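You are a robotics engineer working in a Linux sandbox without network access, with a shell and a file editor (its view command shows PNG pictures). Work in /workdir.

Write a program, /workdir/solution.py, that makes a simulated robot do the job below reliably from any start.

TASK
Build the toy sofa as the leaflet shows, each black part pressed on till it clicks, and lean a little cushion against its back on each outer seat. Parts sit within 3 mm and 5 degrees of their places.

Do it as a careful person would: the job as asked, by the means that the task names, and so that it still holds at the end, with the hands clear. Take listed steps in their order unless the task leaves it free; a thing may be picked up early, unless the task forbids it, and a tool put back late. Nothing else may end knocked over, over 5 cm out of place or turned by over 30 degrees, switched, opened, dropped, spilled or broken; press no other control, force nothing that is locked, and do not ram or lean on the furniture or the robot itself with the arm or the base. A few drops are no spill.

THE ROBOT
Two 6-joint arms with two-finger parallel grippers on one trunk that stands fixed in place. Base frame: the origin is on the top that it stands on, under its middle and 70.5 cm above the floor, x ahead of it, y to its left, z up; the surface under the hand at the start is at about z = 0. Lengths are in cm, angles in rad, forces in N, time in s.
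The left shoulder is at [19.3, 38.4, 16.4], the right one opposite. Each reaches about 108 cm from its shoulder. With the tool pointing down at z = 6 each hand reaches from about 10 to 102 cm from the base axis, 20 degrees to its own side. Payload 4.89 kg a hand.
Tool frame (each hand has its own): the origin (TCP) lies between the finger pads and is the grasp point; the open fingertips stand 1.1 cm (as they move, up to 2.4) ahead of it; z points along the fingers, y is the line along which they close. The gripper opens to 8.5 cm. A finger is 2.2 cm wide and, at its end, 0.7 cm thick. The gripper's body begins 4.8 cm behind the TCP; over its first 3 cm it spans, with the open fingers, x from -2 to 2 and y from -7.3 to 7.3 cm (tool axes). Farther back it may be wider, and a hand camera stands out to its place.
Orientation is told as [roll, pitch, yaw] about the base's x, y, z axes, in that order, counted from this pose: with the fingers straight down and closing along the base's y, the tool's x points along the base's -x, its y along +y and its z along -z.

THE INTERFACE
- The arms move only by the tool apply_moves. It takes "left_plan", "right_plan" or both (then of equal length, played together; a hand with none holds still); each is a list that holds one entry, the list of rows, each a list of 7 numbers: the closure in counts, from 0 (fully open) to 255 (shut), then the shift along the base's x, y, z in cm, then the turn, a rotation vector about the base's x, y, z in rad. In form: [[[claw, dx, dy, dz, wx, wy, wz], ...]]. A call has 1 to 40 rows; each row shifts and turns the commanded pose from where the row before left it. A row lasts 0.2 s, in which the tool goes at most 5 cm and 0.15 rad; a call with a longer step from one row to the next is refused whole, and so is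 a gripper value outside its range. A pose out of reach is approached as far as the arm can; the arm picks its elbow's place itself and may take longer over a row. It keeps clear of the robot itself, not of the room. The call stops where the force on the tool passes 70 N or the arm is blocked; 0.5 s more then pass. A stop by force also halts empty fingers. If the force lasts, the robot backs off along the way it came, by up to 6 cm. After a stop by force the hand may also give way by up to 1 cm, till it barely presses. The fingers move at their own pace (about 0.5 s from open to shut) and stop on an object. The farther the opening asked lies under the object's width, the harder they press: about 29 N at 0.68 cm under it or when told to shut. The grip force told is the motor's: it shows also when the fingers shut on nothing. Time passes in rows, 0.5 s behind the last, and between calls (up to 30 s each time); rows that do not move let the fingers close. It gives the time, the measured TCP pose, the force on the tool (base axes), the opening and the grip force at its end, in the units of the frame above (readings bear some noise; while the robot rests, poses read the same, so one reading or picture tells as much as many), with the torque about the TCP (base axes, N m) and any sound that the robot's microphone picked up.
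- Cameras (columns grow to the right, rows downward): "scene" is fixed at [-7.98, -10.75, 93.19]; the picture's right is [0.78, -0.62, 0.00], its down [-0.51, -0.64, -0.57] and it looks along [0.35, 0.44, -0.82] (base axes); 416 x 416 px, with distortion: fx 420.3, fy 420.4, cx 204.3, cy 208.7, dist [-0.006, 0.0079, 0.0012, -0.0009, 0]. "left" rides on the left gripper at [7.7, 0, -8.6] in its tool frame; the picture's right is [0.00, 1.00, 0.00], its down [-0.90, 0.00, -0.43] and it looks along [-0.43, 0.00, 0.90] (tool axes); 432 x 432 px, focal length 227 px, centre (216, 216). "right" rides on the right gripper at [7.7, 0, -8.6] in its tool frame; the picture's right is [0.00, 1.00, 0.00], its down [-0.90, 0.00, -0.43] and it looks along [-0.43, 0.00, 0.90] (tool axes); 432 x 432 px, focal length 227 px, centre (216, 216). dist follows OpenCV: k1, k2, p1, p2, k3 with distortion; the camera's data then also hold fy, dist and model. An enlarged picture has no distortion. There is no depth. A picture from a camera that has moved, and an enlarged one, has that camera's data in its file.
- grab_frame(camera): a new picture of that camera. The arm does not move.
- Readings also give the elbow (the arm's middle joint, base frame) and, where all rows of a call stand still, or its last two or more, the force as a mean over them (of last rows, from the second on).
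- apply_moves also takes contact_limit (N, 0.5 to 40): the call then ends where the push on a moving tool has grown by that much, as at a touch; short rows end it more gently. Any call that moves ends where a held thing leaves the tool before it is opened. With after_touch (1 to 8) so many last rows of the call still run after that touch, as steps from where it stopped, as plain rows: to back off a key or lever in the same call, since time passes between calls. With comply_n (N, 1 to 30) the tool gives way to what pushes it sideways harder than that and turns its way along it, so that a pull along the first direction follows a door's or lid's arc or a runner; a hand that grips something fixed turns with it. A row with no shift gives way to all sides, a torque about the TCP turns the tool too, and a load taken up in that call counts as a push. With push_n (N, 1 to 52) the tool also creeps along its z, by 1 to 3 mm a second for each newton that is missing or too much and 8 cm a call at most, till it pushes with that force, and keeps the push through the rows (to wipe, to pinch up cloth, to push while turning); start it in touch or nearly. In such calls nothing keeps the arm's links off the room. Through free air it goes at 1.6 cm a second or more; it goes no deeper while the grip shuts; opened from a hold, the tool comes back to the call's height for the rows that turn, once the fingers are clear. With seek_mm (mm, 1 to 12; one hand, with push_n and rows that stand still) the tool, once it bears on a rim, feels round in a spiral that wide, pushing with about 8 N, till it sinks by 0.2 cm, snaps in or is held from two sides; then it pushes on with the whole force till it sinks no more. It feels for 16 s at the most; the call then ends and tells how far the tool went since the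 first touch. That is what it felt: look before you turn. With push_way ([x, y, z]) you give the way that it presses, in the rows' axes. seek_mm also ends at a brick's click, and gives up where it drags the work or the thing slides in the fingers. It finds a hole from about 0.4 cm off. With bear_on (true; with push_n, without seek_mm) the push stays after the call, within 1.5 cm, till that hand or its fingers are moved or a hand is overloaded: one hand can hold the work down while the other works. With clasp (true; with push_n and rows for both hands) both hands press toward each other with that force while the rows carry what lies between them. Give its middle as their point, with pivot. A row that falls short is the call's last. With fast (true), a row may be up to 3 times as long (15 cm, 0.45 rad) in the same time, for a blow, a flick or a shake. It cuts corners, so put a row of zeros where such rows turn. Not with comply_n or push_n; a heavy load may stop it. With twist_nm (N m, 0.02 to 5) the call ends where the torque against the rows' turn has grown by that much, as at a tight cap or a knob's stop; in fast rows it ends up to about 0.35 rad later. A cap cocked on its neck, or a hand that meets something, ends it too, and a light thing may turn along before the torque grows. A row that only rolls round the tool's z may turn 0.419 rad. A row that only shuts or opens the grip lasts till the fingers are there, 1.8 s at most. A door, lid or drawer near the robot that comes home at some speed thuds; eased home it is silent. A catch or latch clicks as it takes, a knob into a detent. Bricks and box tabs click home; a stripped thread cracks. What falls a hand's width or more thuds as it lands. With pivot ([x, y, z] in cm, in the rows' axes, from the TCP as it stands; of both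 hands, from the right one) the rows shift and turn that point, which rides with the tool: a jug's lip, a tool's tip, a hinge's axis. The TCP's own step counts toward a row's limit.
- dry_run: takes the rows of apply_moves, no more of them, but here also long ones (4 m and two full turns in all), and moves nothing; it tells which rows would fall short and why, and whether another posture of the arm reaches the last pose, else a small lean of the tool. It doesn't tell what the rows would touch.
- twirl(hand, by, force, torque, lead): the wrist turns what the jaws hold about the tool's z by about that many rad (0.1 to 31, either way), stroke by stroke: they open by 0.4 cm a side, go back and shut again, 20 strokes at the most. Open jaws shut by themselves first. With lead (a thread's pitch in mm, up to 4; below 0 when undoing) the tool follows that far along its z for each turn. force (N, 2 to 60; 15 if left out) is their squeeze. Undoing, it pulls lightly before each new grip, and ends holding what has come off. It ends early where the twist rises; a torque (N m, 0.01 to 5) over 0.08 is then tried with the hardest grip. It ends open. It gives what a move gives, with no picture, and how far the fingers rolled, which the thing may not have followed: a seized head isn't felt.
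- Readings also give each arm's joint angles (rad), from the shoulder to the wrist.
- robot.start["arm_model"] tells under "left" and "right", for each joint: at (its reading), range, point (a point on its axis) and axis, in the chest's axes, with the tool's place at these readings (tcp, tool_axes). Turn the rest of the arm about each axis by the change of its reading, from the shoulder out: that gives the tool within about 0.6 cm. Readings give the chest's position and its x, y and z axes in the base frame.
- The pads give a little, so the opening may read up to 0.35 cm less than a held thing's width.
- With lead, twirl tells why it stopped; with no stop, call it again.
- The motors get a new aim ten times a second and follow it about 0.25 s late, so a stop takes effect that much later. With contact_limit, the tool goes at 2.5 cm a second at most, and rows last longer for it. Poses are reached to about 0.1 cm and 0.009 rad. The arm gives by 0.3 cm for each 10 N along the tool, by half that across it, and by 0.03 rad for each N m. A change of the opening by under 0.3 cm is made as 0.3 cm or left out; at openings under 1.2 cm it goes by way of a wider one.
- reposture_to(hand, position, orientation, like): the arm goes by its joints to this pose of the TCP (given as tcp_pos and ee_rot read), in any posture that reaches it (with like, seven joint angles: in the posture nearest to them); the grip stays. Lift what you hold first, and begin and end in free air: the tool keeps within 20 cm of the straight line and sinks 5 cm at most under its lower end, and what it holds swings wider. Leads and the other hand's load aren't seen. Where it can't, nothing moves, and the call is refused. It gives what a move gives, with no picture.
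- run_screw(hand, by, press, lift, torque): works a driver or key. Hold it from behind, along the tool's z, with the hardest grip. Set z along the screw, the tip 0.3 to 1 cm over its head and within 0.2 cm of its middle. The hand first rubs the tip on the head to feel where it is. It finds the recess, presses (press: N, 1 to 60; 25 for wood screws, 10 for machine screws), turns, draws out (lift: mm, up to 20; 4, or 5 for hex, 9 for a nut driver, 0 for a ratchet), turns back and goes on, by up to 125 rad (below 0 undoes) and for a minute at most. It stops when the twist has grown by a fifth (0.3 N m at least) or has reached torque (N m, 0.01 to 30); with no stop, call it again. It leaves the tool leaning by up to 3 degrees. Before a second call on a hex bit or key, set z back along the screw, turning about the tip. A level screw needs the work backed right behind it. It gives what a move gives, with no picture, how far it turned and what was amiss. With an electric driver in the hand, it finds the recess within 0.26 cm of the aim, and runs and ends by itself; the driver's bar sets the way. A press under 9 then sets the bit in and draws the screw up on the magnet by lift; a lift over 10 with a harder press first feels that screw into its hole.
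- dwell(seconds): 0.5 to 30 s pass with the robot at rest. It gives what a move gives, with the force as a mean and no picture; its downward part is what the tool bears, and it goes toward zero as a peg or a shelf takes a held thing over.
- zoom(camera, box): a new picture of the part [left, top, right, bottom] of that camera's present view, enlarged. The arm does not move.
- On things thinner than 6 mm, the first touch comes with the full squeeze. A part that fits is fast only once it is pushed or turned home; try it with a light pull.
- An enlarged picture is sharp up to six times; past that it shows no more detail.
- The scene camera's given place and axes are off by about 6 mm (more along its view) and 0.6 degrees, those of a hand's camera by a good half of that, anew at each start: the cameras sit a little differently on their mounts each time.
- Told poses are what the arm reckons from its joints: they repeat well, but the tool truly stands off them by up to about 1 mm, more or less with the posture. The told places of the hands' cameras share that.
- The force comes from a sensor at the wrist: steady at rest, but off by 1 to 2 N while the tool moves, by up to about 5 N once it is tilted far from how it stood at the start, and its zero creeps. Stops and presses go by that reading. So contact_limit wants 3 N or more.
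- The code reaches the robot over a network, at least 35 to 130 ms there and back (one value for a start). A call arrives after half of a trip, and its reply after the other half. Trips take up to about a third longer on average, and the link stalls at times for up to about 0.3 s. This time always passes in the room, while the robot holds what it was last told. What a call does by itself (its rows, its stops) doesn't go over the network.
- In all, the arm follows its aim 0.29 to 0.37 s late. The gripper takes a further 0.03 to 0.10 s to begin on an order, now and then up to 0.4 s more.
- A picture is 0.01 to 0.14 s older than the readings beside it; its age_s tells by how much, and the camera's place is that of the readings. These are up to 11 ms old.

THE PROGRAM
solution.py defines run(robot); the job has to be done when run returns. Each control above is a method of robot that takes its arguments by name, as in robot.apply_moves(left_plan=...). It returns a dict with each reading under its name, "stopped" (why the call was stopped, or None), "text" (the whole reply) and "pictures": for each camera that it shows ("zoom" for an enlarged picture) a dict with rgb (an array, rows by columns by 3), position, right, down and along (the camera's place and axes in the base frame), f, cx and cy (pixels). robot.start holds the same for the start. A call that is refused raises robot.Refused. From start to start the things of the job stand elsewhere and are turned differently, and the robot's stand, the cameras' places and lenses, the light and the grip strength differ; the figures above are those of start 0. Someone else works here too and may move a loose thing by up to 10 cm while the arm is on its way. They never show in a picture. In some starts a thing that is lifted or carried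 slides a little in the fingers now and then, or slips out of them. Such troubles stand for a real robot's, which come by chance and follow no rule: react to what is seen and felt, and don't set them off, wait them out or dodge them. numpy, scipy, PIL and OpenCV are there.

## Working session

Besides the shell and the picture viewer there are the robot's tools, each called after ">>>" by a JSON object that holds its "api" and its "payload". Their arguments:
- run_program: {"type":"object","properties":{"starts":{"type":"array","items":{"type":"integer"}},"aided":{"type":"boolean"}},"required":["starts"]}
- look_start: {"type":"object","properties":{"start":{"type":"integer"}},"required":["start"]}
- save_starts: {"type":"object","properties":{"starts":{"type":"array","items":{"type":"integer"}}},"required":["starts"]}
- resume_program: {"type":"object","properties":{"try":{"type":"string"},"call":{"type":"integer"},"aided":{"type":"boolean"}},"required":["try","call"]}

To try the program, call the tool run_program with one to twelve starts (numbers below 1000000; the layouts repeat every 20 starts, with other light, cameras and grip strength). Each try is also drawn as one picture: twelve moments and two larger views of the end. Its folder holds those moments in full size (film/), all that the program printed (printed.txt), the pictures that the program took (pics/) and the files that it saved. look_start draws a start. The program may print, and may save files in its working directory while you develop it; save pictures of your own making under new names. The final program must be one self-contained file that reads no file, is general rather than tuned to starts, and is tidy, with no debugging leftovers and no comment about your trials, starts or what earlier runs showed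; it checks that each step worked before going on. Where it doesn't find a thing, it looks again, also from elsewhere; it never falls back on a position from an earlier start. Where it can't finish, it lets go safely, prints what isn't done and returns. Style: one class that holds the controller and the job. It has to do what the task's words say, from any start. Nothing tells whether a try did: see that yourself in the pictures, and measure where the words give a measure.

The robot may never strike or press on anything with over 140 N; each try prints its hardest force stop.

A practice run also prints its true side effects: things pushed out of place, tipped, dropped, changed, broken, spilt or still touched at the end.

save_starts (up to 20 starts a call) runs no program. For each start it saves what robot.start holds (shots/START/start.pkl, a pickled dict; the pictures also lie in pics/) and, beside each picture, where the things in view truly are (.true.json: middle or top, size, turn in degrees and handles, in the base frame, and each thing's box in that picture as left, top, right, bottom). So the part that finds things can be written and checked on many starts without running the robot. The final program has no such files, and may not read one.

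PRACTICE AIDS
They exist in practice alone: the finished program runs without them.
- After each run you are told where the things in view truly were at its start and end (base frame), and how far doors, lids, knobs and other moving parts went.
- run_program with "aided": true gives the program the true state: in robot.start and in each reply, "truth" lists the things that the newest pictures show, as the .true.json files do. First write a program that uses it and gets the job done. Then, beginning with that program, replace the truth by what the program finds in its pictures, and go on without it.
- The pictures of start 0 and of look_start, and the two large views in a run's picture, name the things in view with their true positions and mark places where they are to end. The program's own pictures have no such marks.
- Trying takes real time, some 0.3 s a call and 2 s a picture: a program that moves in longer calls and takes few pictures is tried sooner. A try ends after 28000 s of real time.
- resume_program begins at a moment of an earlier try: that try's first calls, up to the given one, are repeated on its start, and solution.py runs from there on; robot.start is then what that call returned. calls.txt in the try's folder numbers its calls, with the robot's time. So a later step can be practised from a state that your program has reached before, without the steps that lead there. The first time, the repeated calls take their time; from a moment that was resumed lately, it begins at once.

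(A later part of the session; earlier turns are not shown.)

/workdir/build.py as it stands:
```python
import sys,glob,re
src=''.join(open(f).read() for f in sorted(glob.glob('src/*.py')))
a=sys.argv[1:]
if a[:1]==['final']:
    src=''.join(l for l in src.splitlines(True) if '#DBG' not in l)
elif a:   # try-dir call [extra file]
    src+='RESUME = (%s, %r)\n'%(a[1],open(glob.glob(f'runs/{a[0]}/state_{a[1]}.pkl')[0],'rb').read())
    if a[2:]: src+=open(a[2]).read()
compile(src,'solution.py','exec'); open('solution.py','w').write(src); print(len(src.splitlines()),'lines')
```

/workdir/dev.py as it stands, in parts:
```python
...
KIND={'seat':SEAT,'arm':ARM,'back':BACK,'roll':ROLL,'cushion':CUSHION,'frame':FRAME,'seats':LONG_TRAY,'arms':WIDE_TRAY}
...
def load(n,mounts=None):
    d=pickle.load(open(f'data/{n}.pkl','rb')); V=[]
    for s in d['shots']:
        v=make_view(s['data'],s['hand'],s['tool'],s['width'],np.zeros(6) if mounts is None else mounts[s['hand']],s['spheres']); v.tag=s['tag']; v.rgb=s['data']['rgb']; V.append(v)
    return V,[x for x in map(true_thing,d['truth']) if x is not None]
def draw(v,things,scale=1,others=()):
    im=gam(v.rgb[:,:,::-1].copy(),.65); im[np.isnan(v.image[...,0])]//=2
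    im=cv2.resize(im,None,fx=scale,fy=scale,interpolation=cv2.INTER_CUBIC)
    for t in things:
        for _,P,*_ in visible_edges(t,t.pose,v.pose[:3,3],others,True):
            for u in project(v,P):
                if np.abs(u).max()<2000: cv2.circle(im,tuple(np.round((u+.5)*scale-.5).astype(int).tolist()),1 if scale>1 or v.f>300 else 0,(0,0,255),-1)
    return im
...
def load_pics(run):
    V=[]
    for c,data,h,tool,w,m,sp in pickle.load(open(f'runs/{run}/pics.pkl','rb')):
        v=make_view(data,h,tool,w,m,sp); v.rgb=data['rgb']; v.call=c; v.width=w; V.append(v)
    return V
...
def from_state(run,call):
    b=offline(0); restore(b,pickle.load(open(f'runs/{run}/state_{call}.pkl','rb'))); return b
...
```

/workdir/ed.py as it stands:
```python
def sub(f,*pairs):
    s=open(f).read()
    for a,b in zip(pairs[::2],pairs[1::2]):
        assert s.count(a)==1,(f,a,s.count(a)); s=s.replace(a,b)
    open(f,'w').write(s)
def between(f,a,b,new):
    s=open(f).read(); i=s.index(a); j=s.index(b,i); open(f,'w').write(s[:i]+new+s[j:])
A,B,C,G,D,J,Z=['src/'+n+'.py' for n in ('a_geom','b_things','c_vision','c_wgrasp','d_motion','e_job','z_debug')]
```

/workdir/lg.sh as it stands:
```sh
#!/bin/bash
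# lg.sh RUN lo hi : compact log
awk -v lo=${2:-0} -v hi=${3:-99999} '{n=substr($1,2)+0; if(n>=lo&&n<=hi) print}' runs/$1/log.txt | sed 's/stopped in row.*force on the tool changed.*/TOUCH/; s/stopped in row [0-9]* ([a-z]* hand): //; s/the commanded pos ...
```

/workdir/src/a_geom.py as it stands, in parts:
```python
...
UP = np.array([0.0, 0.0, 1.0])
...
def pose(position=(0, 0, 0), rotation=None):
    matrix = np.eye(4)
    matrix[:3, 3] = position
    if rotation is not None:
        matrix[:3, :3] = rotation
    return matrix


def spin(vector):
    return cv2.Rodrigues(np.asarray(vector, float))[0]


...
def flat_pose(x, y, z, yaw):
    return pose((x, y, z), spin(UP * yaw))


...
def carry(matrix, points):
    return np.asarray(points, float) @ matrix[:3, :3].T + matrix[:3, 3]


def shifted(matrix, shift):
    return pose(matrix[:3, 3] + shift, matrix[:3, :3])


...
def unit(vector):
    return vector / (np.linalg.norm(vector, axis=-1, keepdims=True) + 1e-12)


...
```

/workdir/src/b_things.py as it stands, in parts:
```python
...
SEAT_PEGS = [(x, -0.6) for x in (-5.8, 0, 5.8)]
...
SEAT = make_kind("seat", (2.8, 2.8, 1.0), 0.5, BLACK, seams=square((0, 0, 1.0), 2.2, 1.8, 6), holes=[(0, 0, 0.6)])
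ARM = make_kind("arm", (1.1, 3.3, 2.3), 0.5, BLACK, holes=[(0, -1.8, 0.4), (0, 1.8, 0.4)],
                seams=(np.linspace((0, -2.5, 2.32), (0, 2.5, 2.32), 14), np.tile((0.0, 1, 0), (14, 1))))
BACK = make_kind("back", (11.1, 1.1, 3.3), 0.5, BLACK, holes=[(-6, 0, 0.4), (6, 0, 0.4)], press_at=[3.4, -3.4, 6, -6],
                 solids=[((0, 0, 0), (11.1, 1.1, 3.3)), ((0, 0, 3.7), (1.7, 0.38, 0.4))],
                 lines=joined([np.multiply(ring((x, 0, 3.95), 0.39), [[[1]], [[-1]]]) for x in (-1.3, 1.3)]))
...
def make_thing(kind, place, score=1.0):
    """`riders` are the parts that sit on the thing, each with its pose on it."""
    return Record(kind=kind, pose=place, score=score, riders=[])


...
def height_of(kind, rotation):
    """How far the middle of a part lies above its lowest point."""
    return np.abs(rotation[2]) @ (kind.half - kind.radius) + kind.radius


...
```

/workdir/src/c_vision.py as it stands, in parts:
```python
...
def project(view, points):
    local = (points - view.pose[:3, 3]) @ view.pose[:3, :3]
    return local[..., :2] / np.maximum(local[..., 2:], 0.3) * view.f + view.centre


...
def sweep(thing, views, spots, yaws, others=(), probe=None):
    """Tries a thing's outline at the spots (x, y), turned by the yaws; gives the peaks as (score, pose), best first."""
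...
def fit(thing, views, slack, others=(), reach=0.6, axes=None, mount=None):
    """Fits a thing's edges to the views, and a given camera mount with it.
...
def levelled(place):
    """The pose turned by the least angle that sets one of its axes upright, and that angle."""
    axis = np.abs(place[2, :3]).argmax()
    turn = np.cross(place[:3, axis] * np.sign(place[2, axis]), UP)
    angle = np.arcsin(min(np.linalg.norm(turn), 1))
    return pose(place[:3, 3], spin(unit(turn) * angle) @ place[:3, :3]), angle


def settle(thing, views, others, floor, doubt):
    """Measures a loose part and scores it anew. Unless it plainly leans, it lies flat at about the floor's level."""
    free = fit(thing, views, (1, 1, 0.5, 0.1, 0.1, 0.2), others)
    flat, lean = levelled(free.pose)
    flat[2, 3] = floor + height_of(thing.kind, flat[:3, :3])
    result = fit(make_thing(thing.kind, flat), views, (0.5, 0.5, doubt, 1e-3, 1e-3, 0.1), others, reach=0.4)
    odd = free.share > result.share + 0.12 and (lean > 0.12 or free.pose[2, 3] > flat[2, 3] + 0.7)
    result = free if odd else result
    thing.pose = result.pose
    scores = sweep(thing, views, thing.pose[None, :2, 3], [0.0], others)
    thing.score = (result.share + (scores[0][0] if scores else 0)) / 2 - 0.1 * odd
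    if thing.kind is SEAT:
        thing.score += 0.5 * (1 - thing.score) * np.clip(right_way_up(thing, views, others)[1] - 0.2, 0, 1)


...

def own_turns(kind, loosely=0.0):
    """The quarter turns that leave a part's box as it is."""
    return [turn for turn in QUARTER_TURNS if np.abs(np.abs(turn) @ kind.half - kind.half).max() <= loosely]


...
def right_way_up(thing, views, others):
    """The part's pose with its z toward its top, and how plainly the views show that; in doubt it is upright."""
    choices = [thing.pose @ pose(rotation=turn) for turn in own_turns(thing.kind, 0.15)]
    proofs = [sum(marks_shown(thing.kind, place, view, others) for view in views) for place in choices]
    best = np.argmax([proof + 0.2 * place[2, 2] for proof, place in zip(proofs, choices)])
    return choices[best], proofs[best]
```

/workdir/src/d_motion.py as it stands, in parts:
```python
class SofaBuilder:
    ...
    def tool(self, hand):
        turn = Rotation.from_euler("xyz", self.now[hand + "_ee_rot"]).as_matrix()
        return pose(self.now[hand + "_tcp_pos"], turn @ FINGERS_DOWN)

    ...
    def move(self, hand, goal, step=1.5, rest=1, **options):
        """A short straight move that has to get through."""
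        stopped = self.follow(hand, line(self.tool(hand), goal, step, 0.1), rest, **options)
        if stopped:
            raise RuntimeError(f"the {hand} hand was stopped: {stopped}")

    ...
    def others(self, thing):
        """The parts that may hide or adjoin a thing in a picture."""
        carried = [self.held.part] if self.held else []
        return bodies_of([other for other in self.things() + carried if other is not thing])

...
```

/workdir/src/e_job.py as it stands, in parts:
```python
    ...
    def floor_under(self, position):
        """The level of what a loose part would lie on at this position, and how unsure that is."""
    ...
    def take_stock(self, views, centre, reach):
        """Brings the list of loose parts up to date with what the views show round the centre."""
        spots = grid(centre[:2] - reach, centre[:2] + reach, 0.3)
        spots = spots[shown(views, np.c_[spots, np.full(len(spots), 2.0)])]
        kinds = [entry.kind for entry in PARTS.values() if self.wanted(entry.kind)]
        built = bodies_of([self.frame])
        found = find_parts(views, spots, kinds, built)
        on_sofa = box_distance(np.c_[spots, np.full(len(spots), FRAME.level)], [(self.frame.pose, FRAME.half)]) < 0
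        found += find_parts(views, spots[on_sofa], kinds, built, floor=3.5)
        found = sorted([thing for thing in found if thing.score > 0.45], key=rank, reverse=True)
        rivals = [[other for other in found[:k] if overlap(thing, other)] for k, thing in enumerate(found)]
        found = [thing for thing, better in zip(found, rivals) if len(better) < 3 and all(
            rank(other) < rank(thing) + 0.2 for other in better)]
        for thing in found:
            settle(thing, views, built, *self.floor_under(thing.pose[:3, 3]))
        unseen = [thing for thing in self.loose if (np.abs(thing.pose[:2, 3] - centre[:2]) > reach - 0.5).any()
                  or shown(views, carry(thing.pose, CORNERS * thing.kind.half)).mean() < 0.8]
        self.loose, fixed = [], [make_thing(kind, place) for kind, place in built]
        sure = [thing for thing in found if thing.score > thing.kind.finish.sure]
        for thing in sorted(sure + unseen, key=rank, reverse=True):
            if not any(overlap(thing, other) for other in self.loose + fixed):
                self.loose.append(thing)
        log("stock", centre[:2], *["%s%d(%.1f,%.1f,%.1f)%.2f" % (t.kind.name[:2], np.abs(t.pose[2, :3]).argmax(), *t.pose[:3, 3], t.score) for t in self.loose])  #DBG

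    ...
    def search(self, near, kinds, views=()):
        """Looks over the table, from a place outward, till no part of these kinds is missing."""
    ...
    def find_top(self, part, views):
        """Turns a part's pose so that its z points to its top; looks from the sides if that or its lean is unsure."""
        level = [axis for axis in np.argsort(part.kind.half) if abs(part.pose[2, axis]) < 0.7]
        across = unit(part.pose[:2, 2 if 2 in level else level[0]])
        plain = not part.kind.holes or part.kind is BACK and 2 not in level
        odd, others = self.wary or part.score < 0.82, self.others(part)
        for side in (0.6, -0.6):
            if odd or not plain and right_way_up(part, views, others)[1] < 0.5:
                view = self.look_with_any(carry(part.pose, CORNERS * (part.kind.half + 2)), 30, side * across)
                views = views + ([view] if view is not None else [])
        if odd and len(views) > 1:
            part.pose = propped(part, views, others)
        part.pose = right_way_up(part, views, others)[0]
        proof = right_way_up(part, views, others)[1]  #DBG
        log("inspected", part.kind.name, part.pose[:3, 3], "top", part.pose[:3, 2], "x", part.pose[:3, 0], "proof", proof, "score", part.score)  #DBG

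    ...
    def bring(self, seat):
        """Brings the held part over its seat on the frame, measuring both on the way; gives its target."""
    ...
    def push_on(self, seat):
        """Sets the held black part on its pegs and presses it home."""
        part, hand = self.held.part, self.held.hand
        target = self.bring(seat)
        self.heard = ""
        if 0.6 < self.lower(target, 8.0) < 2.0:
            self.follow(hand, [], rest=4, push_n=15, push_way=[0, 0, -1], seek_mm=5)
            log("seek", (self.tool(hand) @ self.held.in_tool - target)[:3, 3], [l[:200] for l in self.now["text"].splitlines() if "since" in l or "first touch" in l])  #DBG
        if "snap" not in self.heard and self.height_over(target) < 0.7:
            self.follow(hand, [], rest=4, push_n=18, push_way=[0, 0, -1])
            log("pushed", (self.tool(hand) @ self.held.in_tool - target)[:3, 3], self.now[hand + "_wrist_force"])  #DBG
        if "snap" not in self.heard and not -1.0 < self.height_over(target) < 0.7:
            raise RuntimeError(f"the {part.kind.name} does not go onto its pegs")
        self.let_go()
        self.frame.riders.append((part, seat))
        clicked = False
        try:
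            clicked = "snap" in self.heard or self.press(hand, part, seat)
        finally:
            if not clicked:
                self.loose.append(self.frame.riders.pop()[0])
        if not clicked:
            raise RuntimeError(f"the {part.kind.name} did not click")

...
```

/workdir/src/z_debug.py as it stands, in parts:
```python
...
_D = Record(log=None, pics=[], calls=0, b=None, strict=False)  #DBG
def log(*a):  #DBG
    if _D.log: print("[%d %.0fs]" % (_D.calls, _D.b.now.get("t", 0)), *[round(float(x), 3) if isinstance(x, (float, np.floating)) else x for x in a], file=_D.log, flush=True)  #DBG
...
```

```bash
cd /workdir && cat > t27.py <<'EOF'
exec(open('dev.py').read())
import re,os
E=[]
runs=sorted(sum([glob.glob(f'runs/{p}_*') for p in sys.argv[1:]],[]))
for r in runs:
    run=r[5:]; n=int(run.split('start')[1])%20
    T=[x for x in map(true_thing,pickle.load(open(f'data/{n}.pkl','rb'))['truth']) if x is not None]
    V=load_pics(run); L=open(r+'/log.txt').read().splitlines(); state=None
    for i,l in enumerate(L):
        m=re.match(r'\[(\d+)',l)
        if not m: continue
        c=int(m.group(1))
        if '=====' in l: state=c
        if ' stock ' in l: stock=c; near=np.array([float(x) for x in re.search(r'stock \[(.*?)\]',l).group(1).split()]+[2])
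        if ' inspected ' in l:
            kind=KIND[l.split('inspected ')[1].split(' [')[0].split()[-1]]
            views=[v for v in V if stock<=v.call<=c]; b=from_state(run,state)
            b.loose=[t for t in b.loose if np.linalg.norm(t.pose[:2,3]-near[:2])>.5]
            b.take_stock(views[:1],near,np.array([6,6]))
            P=[t for t in b.loose if t.kind is kind and np.linalg.norm(t.pose[:2,3]-near[:2])<2]
            if not P: print(run,c,kind.name,'LOST'); continue
            p=P[0]; old=np.array([float(x) for x in re.search(r'\[(.*?)\]',l.split('inspected ')[1]).group(1).split()])
            if len(views)>1 and ' propped ' in L[i-1]: p.pose=propped(p,views,b.others(p))
            t=min([t for t in T if t.kind is kind],key=lambda t:np.linalg.norm(t.pose[:2,3]-p.pose[:2,3]),default=p)
            e=np.linalg.norm(t.pose[:2,3]-p.pose[:2,3]); lean=np.degrees(levelled(p.pose)[1]); ch=np.linalg.norm(old-p.pose[:3,3])
            if e<1.2: E.append((e,np.linalg.norm(t.pose[:2,3]-old[:2]),p.score))
            if .3<e<1.2 or lean>3 or ch>.15 or p.score<.75: print(run,c,kind.name,'err %.2f lean %.1f change %.2f score %.2f'%(e,lean,ch,p.score),p.pose[:3,3])
E=np.array(E); print(len(E),'mean',E.mean(0),'95%',np.percentile(E[:,:2],95,axis=0))
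EOF
cat > e2.py <<'EOF'
exec(open('ed.py').read())
between(C,'def settle(','def own_turns','''def best_fit(kind, starts, views, slack, others, reach):
    """Of the fits from these poses, the one whose edges and colours agree best with the views, and its score."""
    results = [fit(make_thing(kind, start), views, slack, others, reach) for start in starts]
    for result in results:
        peaks = sweep(make_thing(kind, result.pose), views, result.pose[None, :2, 3], [0.0], others)
        result.score = (result.share + (peaks[0][0] if peaks else 0)) / 2
    return max(results, key=lambda result: result.score)


def settle(thing, views, others, floor, doubt):
    """Measures a loose part and scores it anew. Unless it plainly leans, it lies flat at about the floor's level."""
    kind = thing.kind
    free = best_fit(kind, [thing.pose], views, (1, 1, 0.5, 0.1, 0.1, 0.2), others, 0.6)
    flat, lean = levelled(free.pose)
    level = floor + height_of(kind, flat[:3, :3])
    starts = [pose((*place[:2, 3], level), place[:3, :3]) for place in (flat, thing.pose)]
    result = best_fit(kind, starts, views, (0.5, 0.5, doubt, 1e-3, 1e-3, 0.1), others, 0.4)
    odd = free.share > result.share + 0.12 and (lean > 0.12 or free.pose[2, 3] > level + 0.7)
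    thing.pose, thing.score = (free.pose, free.score - 0.1) if odd else (result.pose, result.score)
    if kind is SEAT:
        thing.score += 0.5 * (1 - thing.score) * np.clip(right_way_up(thing, views, others)[1] - 0.2, 0, 1)


def propped(thing, views, others):
    """The pose of a part that may lie tilted on a rim or on another part, from views from several sides."""
    kind, flat, starts = thing.kind, levelled(thing.pose)[0], []
    for axis, angle in itertools.product(np.argsort(np.abs(flat[2, :3]))[:2], (0.0, 0.3, -0.3, 0.6, -0.6)):
        turn = spin(flat[:3, axis] * angle) @ flat[:3, :3]
        rise = height_of(kind, turn) - height_of(kind, flat[:3, :3])
        starts.append(pose(flat[:3, 3] + min(rise, 1.5) * UP, turn))
    plain = best_fit(kind, [flat], views, (0.5, 0.5, 0.05, 1e-3, 1e-3, 0.1), others, 0.4)
    tilted = best_fit(kind, starts, views, (1, 1, 1, 0.3, 0.3, 0.2), others, 0.8)
    log("propped", round(plain.score, 2), round(tilted.score, 2), tilted.pose[:3, 3], np.degrees(levelled(tilted.pose)[1]))  #DBG
    return tilted.pose if tilted.score > plain.score + 0.05 else plain.pose


''')
sub(J,'''        target = self.bring(seat)
        self.heard = ""
''','''        target = self.bring(seat)
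        outward = unit((target - self.frame.pose @ pose((*SEAT_PEGS[1], 0)))[:3, 3] * (1, 1, 0))
        if part.kind in (ARM, BACK):    # these come down close beside the parts that are on already
            self.move(hand, shifted(self.tool(hand), 0.6 * outward))
        self.heard = ""
''')
EOF
python3 e2.py && (timeout 550 python3 t27.py 020 > t27a.txt & timeout 550 python3 t27.py 021 025 024 > t27b.txt; wait; cat t27a.txt t27b.txt)
```

```text
54 mean [0.1  0.1  0.94] 95% [0.15 0.15]Traceback (most recent call last):
  File "/workdir/t27.py", line 17, in <module>
    views=[v for v in V if stock<=v.call<=c]; b=from_state(run,state)
                                                ~~~~~~~~~~^^^^^^^^^^^
  File "<string>", line 56, in from_state
FileNotFoundError: [Errno 2] No such file or directory: 'runs/024_start16/state_None.pkl'
```

```bash
cd /workdir && sed -i "s/if ' inspected ' in l:/if ' inspected ' in l and state:/" t27.py && ls -d runs/02[2-4]_*; (timeout 570 python3 t27.py 025 > t27a.txt 2>&1 & timeout 570 python3 t27.py 022 023 024 > t27b.txt 2>&1; wait; cat t27a.txt t27b.txt); grep -h -A1 propped runs/024_start16/log.txt | cut -c1-150
```

```text
runs/022_start17
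runs/023_start16
runs/024_start16
025_start22 161 arm err 0.22 lean 0.3 change 0.39 score 0.74 [20.77 40.71  1.2 ]
025_start22 215 arm err 0.16 lean 1.9 change 0.00 score 0.75 [20.14 20.82  1.44]
025_start26 160 arm err 0.15 lean 0.0 change 0.00 score 0.67 [24.76 19.68  1.54]
025_start29 110 seat err 0.06 lean 0.0 change 0.57 score 0.83 [ 23.64 -20.64   1.48]
025_start29 146 seat err 0.43 lean 0.0 change 0.12 score 0.77 [ 23.61 -21.03   1.48]
025_start29 255 arm err 0.12 lean 2.6 change 0.00 score 0.71 [22.09 42.12  1.4 ]
025_start29 343 back err 0.61 lean 0.0 change 0.00 score 1.00 [34.56 34.64  3.76]
85 mean [0.11 0.12 0.95] 95% [0.22 0.24]
024_start16 130 seat err 1.02 lean 0.0 change 0.00 score 1.00 [ 40.54 -17.61   1.49]
024_start16 275 seat err 19.61 lean 13.8 change 0.01 score 0.88 [25.52  2.67  4.  ]
024_start16 299 seat err 21.44 lean 17.2 change 0.01 score 0.85 [23.64  3.9   4.17]
024_start16 441 arm err 0.10 lean 0.0 change 0.28 score 0.93 [23.84 42.62  1.59]
024_start16 1090 head roll LOST
9 mean [0.2  0.21 0.96] 95% [0.68 0.69]
[275 557s] propped 0.63 0.97 [25.52  2.67  4.  ] 13.791
[275 557s] inspected seat [25.52  2.67  4.  ] top [ 0.22 -0.08  0.97] x [-0.37 -0.93  0.01] proof 2.005 score 0.875
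--
[299 602s] propped 0.62 0.88 [23.64  3.9   4.17] 17.252
[299 602s] inspected seat [23.64  3.9   4.17] top [0.1  0.28 0.96] x [ 0.26  0.92 -0.3 ] proof 2.019 score 0.802
--
[351 680s] propped 0.83 0.82 [ 24.2  -21.4    1.38] 0.113
[351 680s] inspected seat [ 24.2  -21.4    1.42] top [-0. -0.  1.] x [-1.    0.08 -0.  ] proof 2.278 score 0.813
--
[412 786s] propped 0.97 0.96 [13.57 -9.61  1.01] 1.19
[412 786s] inspected arm [13.55 -9.61  1.03] top [ 0.94 -0.33  0.  ] x [-0.  0.  1.] proof 1.636 score 0.965
--
[516 970s] propped 0.94 0.93 [33.91 33.16  3.68] 0.736
[516 970s] inspected back [33.86 33.16  3.75] top [-0.  0.  1.] x [-0.05 -1.    0.  ] proof 0.0 score 1.0
--
[1090 2180s] propped 0.33 0.41 [-9.45  1.18  1.88] 19.806
[1090 2180s] inspected head roll [-9.45  1.18  1.88] top [-0.27  0.2   0.94] x [ 0.79 -0.51  0.34] proof 0.0 score 0.605
```

```bash
cd /workdir && grep -h -A2 -B1 'propped 0.[56]' runs/02[015]_*/log.txt | cut -c1-170 | grep -v '^--' | grep -v stock; cat > t25.py <<'EOF'
exec(open('dev.py').read())
_D.log=sys.stdout; _D.b=Record(now={})
run,st,lo,hi,x,y,yaw=sys.argv[1],*map(int,sys.argv[2:5]),*map(float,sys.argv[5:8])
b=from_state(run,st); V=[v for v in load_pics(run) if lo<=v.call<=hi]
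T=make_thing(ARM,flat_pose(x,y,1.6,np.radians(yaw))@pose((0,0,0),spin([0,np.pi/2,0])))
b.take_stock(V[:1],T.pose[:3,3],np.array([6,6])); p=min(b.loose,key=lambda t:np.linalg.norm(t.pose[:3,3]-T.pose[:3,3])); print(p.pose[:3,3]); p.pose=propped(p,V,b.others(p))
ims=[]
for t in (T,p):
  row=[]
  for v in V:
    im=draw(v,[t],2); at=T.pose[:3,3]; u=project(v,at)*2; r=6*v.f/np.linalg.norm(v.pose[:3,3]-at)*2
    M=np.array([[200/r,0,200-u[0]*200/r],[0,200/r,200-u[1]*200/r]]); row.append(cv2.warpAffine(im,M,(400,400),flags=cv2.INTER_CUBIC))
  ims.append(np.hstack(row))
cv2.imwrite('v/a.png',np.vstack(ims))
EOF
./lg.sh 025_start22 140 170 150; ls runs/025_start22/state_1*
```

```text
[161 283s] propped 0.59 0.81 [20.71 40.53  1.54] 5.92
[161 283s] inspected arm [20.71 40.53  1.54] top [-0.17 -0.98 -0.  ] x [-0.1   0.02 -0.99] proof 0.845 score 0.742
[165 298s] plan right cost 7.963 width 4.6 grasp [-2.34  0.   -0.  ] [ 1. -0.  0.] tilts 0.103 0.0 to [ 32.4 -22.3   1.6]
[215 387s] propped 0.69 0.82 [20.14 20.82  1.44] 1.904
[215 387s] inspected arm [20.14 20.82  1.44] top [ 0.12 -0.99 -0.03] x [ 0.01 -0.03  1.  ] proof 1.863 score 0.74
[217 396s] plan right cost 7.144 width 4.6 grasp [ 1.54 -0.    0.  ] [-1.  0.  0.] tilts 0.033 0.0 to [ 32.4 -22.3   1.6]
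[160 306s] propped 0.69 0.73 [24.74 19.69  1.51] 1.32
[160 306s] inspected arm [24.76 19.68  1.54] top [-0.98  0.2   0.  ] x [-0.  0. -1.] proof 1.426 score 0.671
[162 317s] plan right cost 6.265 width 6.6 grasp [-1.83 -0.    1.05] [ 0.87  0.   -0.5 ] tilts 0.524 1.047 to [ 26.99 -22.25   2.8 ]
[255 462s] propped 0.64 0.82 [22.09 42.12  1.4 ] 2.57
[255 462s] inspected arm [22.09 42.12  1.4 ] top [0.95 0.3  0.04] x [-0.04 -0.02  1.  ] proof 1.0 score 0.71
[257 468s] plan right cost 7.799 width 6.6 grasp [1.93 0.   0.  ] [-1.  0. -0.] tilts 0.045 0.0 to [ 37.28 -16.     1.6 ]
[142 256s] check frame 349.0 0.96 [-0.03 0.02 -0. ] 0.089
[143 256s] in hand 46.4 1.0 1.0 [-0. -0.03 0.01] 0.098 5.62
[146 258s] in hand 34.4 1.0 1.0 [ 0. -0.02 0. ] 0.108 5.62
[147 258s] check frame 185.0 0.87 [ 0.05 -0.01 -0. ] 0.062
[149 263s] lowered [-0. 0.02 0.09] [0.1, 0.4, 1.2] TOUCH
[150 264s] > None snap 
[150 264s] pushed [-0.05 -0. -0.06] [-4.0, 4.1, 17.5]
[152 268s] ===== left arm
[155 273s] stock [20.69 40.4 ] ba2(28.4,28.9,3.8)0.90 cu2(42.5,-18.6,2.8)0.99 cu2(42.5,-26.0,2.8)0.96 he2(22.9,28.0,1.7)0.92 ar0(20.1,20.8,1.6)0.76 ar
[161 283s] propped 0.59 0.81 [20.71 40.53 1.54] 5.92
[161 283s] inspected arm [20.71 40.53 1.54] top [-0.17 -0.98 -0. ] x [-0.1 0.02 -0.99] proof 0.845 score 0.742
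[165 298s] plan right cost 7.963 width 4.6 grasp [-2.34 0. -0. ] [ 1. -0. 0.] tilts 0.103 0.0 to [ 32.4 -22.3 1.6]
[166 298s] hover 71.0 0.761 [ 0.11 -0.1 -0.02] 0.122
[169 303s] gripped 4.61 27.0 [-0.3, -0.8, 0.7] [-0.04 0.02 0.14]
runs/025_start22/state_127.pkl
runs/025_start22/state_152.pkl
runs/025_start22/state_177.pkl
```

```bash
cd /workdir && python3 t25.py 025_start22 152 153 161 20.7 40.5 -112 | cut -c1-150
```

```text
[0 0s] stock [20.7 40.5] ba2(28.4,28.9,3.8)0.90 cu2(42.5,-18.6,2.8)0.99 cu2(42.5,-26.0,2.8)0.96 he2(22.9,28.0,1.7)0.92 ar0(20.1,20.8,1.6)0.76 ar0(20.8
[20.78 40.77  1.6 ]
[0 0s] propped 0.72 0.81 [20.77 40.71  1.2 ] 0.253
```

View /workdir/v/a.png

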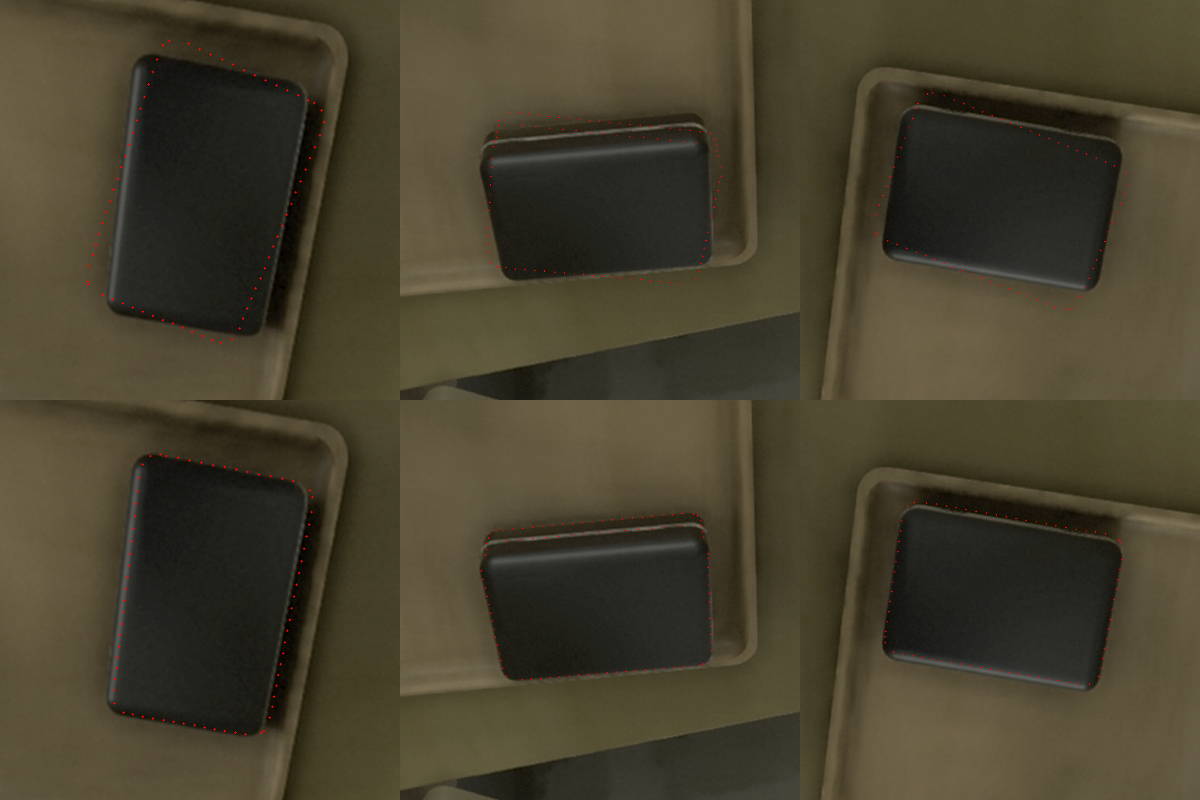

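```bash
cd /workdir && cat > e3.py <<'EOF'
exec(open('ed.py').read())
between(C,'def settle(','def own_turns','''def leaning(kind, flat):
    """Poses in which a part that seems to lie flat might be propped on a rim or on another part."""
    for axis, angle in itertools.product(np.argsort(np.abs(flat[2, :3]))[:2], (0.0, 0.3, -0.3, 0.6, -0.6)):
        turn = spin(flat[:3, axis] * angle) @ flat[:3, :3]
        rise = height_of(kind, turn) - height_of(kind, flat[:3, :3])
        yield pose(flat[:3, 3] + min(rise, 1.5) * UP, turn)


def settle(thing, views, others, floor, doubt, all_round=False):
    """Measures a loose part and scores it anew. Unless it plainly leans, it lies flat at about the floor's level.

    With views from all round, steep leans are tried as well.
    """
    kind, first = thing.kind, levelled(thing.pose)[0]
    if all_round:
        free = best_fit(kind, leaning(kind, first), views, (1, 1, 1, 0.3, 0.3, 0.2), others, 0.8)
    else:
        free = best_fit(kind, [first], views, (1, 1, 0.5, 0.1, 0.1, 0.2), others, 0.6)
    flat, lean = levelled(free.pose)
    starts = [pose((*place[:2, 3], floor + height_of(kind, place[:3, :3])), place[:3, :3]) for place in (flat, first)]
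    lying = best_fit(kind, starts, views, (0.5, 0.5, doubt, 1e-3, 1e-3, 0.1), others, 0.4)
    odd = (free.share > lying.share + (0.06 if all_round else 0.12) and free.score > lying.score
           and (lean > 0.12 or free.pose[2, 3] > starts[0][2, 3] + 0.7))
    if all_round: log("propped", lying.share, free.share, lying.score, free.score, free.pose[:3, 3], np.degrees(lean), odd)  #DBG
    thing.pose, thing.score = (free.pose, free.score - 0.1) if odd else (lying.pose, lying.score)
    if kind is SEAT:
        thing.score += 0.5 * (1 - thing.score) * np.clip(right_way_up(thing, views, others)[1] - 0.2, 0, 1)


''')
sub(J,"            part.pose = propped(part, views, others)\n","            settle(part, views, others, *self.floor_under(part.pose[:3, 3]), all_round=True)\n")
sub('t27.py',"p.pose=propped(p,views,b.others(p))","settle(p,views,b.others(p),*b.floor_under(p.pose[:3,3]),all_round=True)")
EOF
python3 e3.py; (timeout 570 python3 t27.py 025 > t27a.txt 2>&1 & timeout 570 python3 t27.py 024 020 021 > t27b.txt 2>&1; wait; cat t27a.txt t27b.txt); grep -l 'propped' runs/*/log.txt | tr '\n' ' '
```

```text
025_start22 215 arm err 0.20 lean 0.0 change 0.15 score 0.76 [20.15 20.76  1.58]
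025_start29 110 seat err 0.06 lean 0.0 change 0.56 score 0.89 [ 23.64 -20.64   1.49]
025_start29 146 seat err 0.47 lean 12.0 change 0.12 score 0.76 [ 23.6  -21.07   1.65]
025_start29 255 arm err 0.12 lean 0.0 change 0.19 score 0.73 [22.03 42.1   1.58]
025_start29 343 back err 0.61 lean 0.0 change 0.03 score 0.90 [34.56 34.64  3.79]
85 mean [0.11 0.12 0.95] 95% [0.22 0.24]
024_start16 130 seat err 1.02 lean 0.0 change 0.00 score 1.00 [ 40.54 -17.61   1.49]
024_start16 275 seat err 19.61 lean 13.8 change 0.01 score 0.89 [25.52  2.67  4.  ]
024_start16 299 seat err 21.44 lean 17.2 change 0.01 score 0.88 [23.64  3.9   4.17]
024_start16 441 arm err 0.10 lean 0.0 change 0.28 score 0.93 [23.84 42.62  1.59]
024_start16 1090 head roll LOST
125 mean [0.1  0.1  0.95] 95% [0.19 0.19]
runs/019_start9/log.txt runs/020_start11/log.txt runs/020_start12/log.txt runs/020_start13/log.txt runs/020_start4/log.txt runs/020_start7/log.txt runs/020_start8/log.txt runs/021_start14/log.txt runs/021_start16/log.txt runs/021_start17/log.txt runs/021_start18/log.txt runs/021_start19/log.txt runs/024_start16/log.txt runs/025_start20/log.txt runs/025_start21/log.txt runs/025_start22/log.txt runs/025_start23/log.txt runs/025_start25/log.txt runs/025_start26/log.txt runs/025_start29/log.txt 
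```

```bash
cd /workdir && cat > t25.py <<'EOF'
exec(open('dev.py').read())
_D.log=sys.stdout; _D.b=Record(now={})
run,st,lo,hi,x,y=sys.argv[1],*map(int,sys.argv[2:5]),*map(float,sys.argv[5:7])
b=from_state(run,st); V=[v for v in load_pics(run) if lo<=v.call<=hi]; at=np.array([x,y,1.5])
b.take_stock(V[:1],at,np.array([6,6])); p=min(b.loose,key=lambda t:np.linalg.norm(t.pose[:3,3]-at)); T=make_thing(p.kind,p.pose); settle(p,V[:3],b.others(p),*b.floor_under(at),all_round=True); print(p.pose[:3,2])
ims=[]
for t in (T,p):
  row=[]
  for v in V:
    im=draw(v,[t],2); u=project(v,at)*2; r=6*v.f/np.linalg.norm(v.pose[:3,3]-at)*2
    M=np.array([[200/r,0,200-u[0]*200/r],[0,200/r,200-u[1]*200/r]]); row.append(cv2.warpAffine(im,M,(400,400),flags=cv2.INTER_CUBIC))
  ims.append(np.hstack(row))
cv2.imwrite('v/a.png',np.vstack(ims))
EOF
python3 t25.py 025_start29 137 138 149 23.6 -21 | cut -c1-150
```

```text
[0 0s] stock [ 23.6 -21. ] ba2(34.0,34.4,3.8)0.87 he2(25.2,33.1,1.7)0.95 cu2(47.0,-11.4,2.8)0.94 cu2(47.5,-18.8,2.8)0.89 ar0(25.2,26.0,1.6)0.81 se2(23
[0 0s] propped 0.788 0.822 0.748 0.633 [ 23.6  -21.06   1.65] 12.55 False
[-0. -0.  1.]
```

View /workdir/v/a.png

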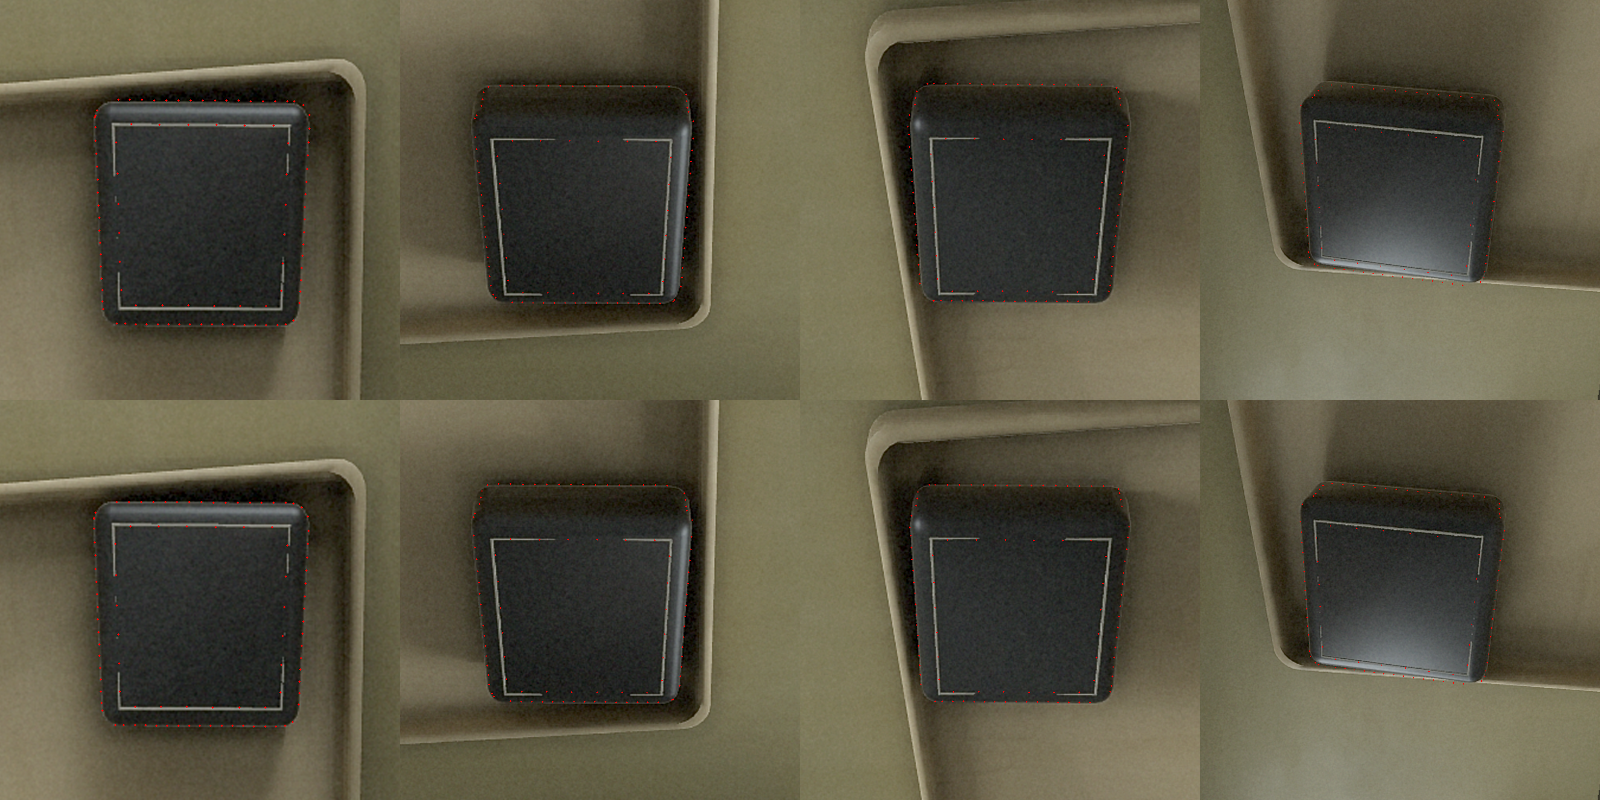

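```bash
cd /workdir && cat > e4.py <<'EOF'
exec(open('ed.py').read())
sub(C,'def settle(thing, views, others, floor, doubt, all_round=False):','def settle(thing, views, others, floor_under, all_round=False):',
'''    flat, lean = levelled(free.pose)
    starts''','''    (flat, lean), (floor, doubt) = levelled(free.pose), floor_under(first[:3, 3])
    starts''',
'''    odd = (free.share > lying.share + (0.06 if all_round else 0.12) and free.score > lying.score
           and (lean > 0.12 or free.pose[2, 3] > starts[0][2, 3] + 0.7))
''','''    foot = carry(free.pose, np.sign(free.pose[2, :3]) * (kind.radius - kind.half)) - kind.radius * UP
    odd = (free.share > lying.share + (0.06 if all_round else 0.12) and free.score > lying.score
           and (lean > 0.12 or foot[2] > floor + 0.7) and foot[2] > np.subtract(*floor_under(foot)) - 0.2)
''')
sub(J,"settle(part, views, others, *self.floor_under(part.pose[:3, 3]), all_round=True)","settle(part, views, others, self.floor_under, all_round=True)",
"settle(thing, views, built, *self.floor_under(thing.pose[:3, 3]))","settle(thing, views, built, self.floor_under)")
sub('t27.py',"*b.floor_under(p.pose[:3,3])","b.floor_under")
sub('t25.py',"*b.floor_under(at)","b.floor_under")
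EOF
python3 e4.py; (timeout 570 python3 t27.py 025 > t27a.txt 2>&1 & timeout 570 python3 t27.py 024  > t27b.txt 2>&1; wait; cat t27a.txt t27b.txt); grep -h -A1 propped runs/019_start9/log.txt | cut -c1-150; cat t1.py | head -30
```

```text
025_start22 215 arm err 0.20 lean 0.0 change 0.15 score 0.76 [20.15 20.76  1.58]
025_start29 110 seat err 0.06 lean 0.0 change 0.56 score 0.89 [ 23.64 -20.64   1.49]
025_start29 146 seat err 0.43 lean 0.0 change 0.12 score 0.79 [ 23.6  -21.03   1.49]
025_start29 255 arm err 0.12 lean 0.0 change 0.19 score 0.73 [22.03 42.1   1.58]
025_start29 343 back err 0.61 lean 0.0 change 0.03 score 0.90 [34.56 34.64  3.79]
85 mean [0.11 0.12 0.95] 95% [0.22 0.24]
024_start16 130 seat err 1.02 lean 0.0 change 0.00 score 1.00 [ 40.54 -17.61   1.49]
024_start16 275 seat err 19.61 lean 13.8 change 0.01 score 0.89 [25.52  2.67  4.  ]
024_start16 299 seat err 21.44 lean 17.2 change 0.01 score 0.88 [23.64  3.9   4.17]
024_start16 441 arm err 0.10 lean 0.0 change 0.28 score 0.93 [23.84 42.62  1.59]
024_start16 1090 head roll LOST
8 mean [0.21 0.22 0.95] 95% [0.7  0.73]
[257 478s] propped 0.5 0.81 [39.25 34.9   2.7 ] 6.781
[257 478s] inspected back [39.25 34.9   2.7 ] top [0.98 0.18 0.12] x [ 0.18 -0.98  0.  ] proof 1.0 score 0.61
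--
[299 561s] propped 0.42 0.84 [39.2  34.93  2.68] 7.049
[299 561s] inspected back [39.2  34.93  2.68] top [0.98 0.18 0.12] x [ 0.18 -0.98  0.  ] proof 1.0 score 0.612
--
[367 702s] propped 0.49 0.85 [39.06 34.92  2.65] 8.156
[367 702s] inspected back [39.06 34.92  2.65] top [0.97 0.18 0.14] x [ 0.19 -0.98  0.  ] proof 1.0 score 0.67
--
[417 781s] propped 0.73 0.93 [33.53 28.27  4.4 ] 2.85
[417 781s] inspected back [33.53 28.27  4.4 ] top [-0.04 -0.02  1.  ] x [-0.86 -0.51 -0.05] proof 0.0 score 0.888
--
[471 866s] propped 1.0 1.0 [28.77 23.48  1.63] 1.593
[471 866s] inspected head roll [28.77 23.48  1.66] top [0. 0. 1.] x [-0.23 -0.97  0.  ] proof 0.0 score 0.936
--
[520 935s] propped 0.93 0.95 [ 47.33 -19.09   2.76] 0.811
[520 935s] inspected cushion [ 47.33 -19.09   2.76] top [-0. -0.  1.] x [ 0.05 -1.   -0.  ] proof 0.0 score 0.986
--
[543 978s] propped 1.0 1.0 [43.47  0.1   0.66] 0.421
[543 978s] inspected cushion [43.47  0.09  0.68] top [0.16 0.99 0.  ] x [ 0.99 -0.16  0.  ] proof 0.0 score 1.0
exec(open('dev.py').read())
M=pickle.load(open('data/mounts.pkl','rb'))
for n in map(int,sys.argv[1:]):
    V,T=load(n,M[n]); S=[v for v in V if v.tag=='survey']; t0=time.time()
    F=find_parts(S,grid((-8,-38),(54,92),.3),[(SEAT,[2]),(ARM,[0,2]),(BACK,[2]),(ROLL,[2]),(CUSHION,[2])]); keep=[]
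    for f in F:
        if f.score>.3 and not any(overlap(f,k) for k in keep): keep.append(f)
    out=[];miss=[]
    for t in T:
        if t.kind.finish is WOOD: continue
        m=[k for k in keep if k.kind is t.kind and apart(k.pose,t.pose)[0]<1.5]
        if m: out.append('%s%.0f'%(t.kind.name[:2],m[0].score*100)); setattr(m[0],'ok',1)
        else: miss.append((t.kind.name,t.pose[:2,3].tolist()))
    print(n,'%.0fs'%(time.time()-t0),*sorted(out),'MISS' if miss else '',miss or '','FP',*['%s(%.0f,%.0f)%.0f'%(k.kind.name[:2],*k.pose[:2,3],k.score*100) for k in keep if not hasattr(k,'ok')][:4])
```

```bash
cd /workdir && cat > e5.py <<'EOF'
exec(open('ed.py').read())
between(C,'    kind, first = thing.kind, levelled','    if all_round: log(','''    kind, first = thing.kind, levelled(thing.pose)[0]
    if all_round:
        free = best_fit(kind, leaning(kind, first), views, (1, 1, 1, 0.3, 0.3, 0.2), others, 0.8)
    else:
        free = best_fit(kind, [first], views, (1, 1, 0.5, 0.1, 0.1, 0.2), others, 0.6)
    (flat, lean), (floor, doubt) = levelled(free.pose), floor_under(first[:3, 3])
    starts = [pose((*place[:2, 3], floor + height_of(kind, place[:3, :3])), place[:3, :3]) for place in (flat, first)]
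    lying = best_fit(kind, starts, views, (0.5, 0.5, doubt, 1e-3, 1e-3, 0.1), others, 0.4)
    foot = carry(free.pose, np.sign(free.pose[2, :3]) * (kind.radius - kind.half)) - kind.radius * UP
    margin = 0.5 if all_round else 1.0
    odd = (free.share > lying.share + 0.12 * margin and free.score > lying.score
           and (lean > 0.12 or free.pose[2, 3] > starts[0][2, 3] + 0.7 * margin)
           and foot[2] > np.subtract(*floor_under(foot)) - 0.2)
''')
EOF
python3 e5.py; (timeout 570 python3 t27.py 025 > t27a.txt 2>&1 & timeout 570 python3 t27.py 024 019 018 > t27b.txt 2>&1; wait; cat t27a.txt t27b.txt)
```

```text
025_start22 215 arm err 0.20 lean 0.0 change 0.15 score 0.76 [20.15 20.76  1.58]
025_start29 110 seat err 0.06 lean 0.0 change 0.56 score 0.89 [ 23.64 -20.64   1.49]
025_start29 146 seat err 0.43 lean 0.0 change 0.12 score 0.79 [ 23.6  -21.03   1.49]
025_start29 255 arm err 0.12 lean 0.0 change 0.19 score 0.73 [22.03 42.1   1.58]
025_start29 343 back err 0.61 lean 0.0 change 0.03 score 0.90 [34.56 34.64  3.79]
85 mean [0.11 0.12 0.95] 95% [0.22 0.24]
018_start9 253 back err 5.52 lean 0.0 change 0.00 score 0.67 [39.52 34.65  1.1 ]
018_start9 274 back err 5.61 lean 0.0 change 0.01 score 0.70 [39.61 34.6   1.1 ]
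018_start9 380 back err 5.45 lean 0.0 change 0.00 score 0.69 [39.45 34.61  1.1 ]
018_start9 401 back err 5.47 lean 0.0 change 0.01 score 0.69 [39.46 34.54  1.1 ]
018_start9 422 back err 5.46 lean 0.0 change 0.00 score 0.69 [39.46 34.49  1.1 ]
018_start9 489 back err 5.34 lean 0.0 change 0.01 score 0.67 [39.34 34.51  1.1 ]
018_start9 510 back err 5.40 lean 0.0 change 0.01 score 0.70 [39.4  34.48  1.1 ]
018_start9 531 back err 5.40 lean 0.0 change 0.01 score 0.68 [39.39 34.48  1.1 ]
018_start9 594 back err 5.23 lean 0.0 change 0.03 score 0.71 [39.23 34.61  1.1 ]
019_start9 257 back err 5.28 lean 6.8 change 0.00 score 0.68 [39.25 34.9   2.7 ]
019_start9 299 back err 5.23 lean 7.1 change 0.01 score 0.67 [39.2  34.93  2.68]
019_start9 367 back err 5.08 lean 8.2 change 0.01 score 0.69 [39.06 34.91  2.65]
019_start9 417 back err 6.15 lean 2.9 change 0.01 score 0.70 [33.53 28.27  4.4 ]
024_start16 130 seat err 1.02 lean 0.0 change 0.00 score 1.00 [ 40.54 -17.61   1.49]
024_start16 275 seat err 19.61 lean 13.8 change 0.01 score 0.89 [25.52  2.67  4.  ]
024_start16 299 seat err 21.44 lean 17.2 change 0.01 score 0.88 [23.64  3.9   4.17]
024_start16 441 arm err 0.10 lean 0.0 change 0.28 score 0.93 [23.84 42.62  1.59]
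024_start16 1090 head roll LOST
14 mean [0.17 0.17 0.95] 95% [0.49 0.49]
```

```bash
cd /workdir && python3 build.py
```

```text
1813 lines
```

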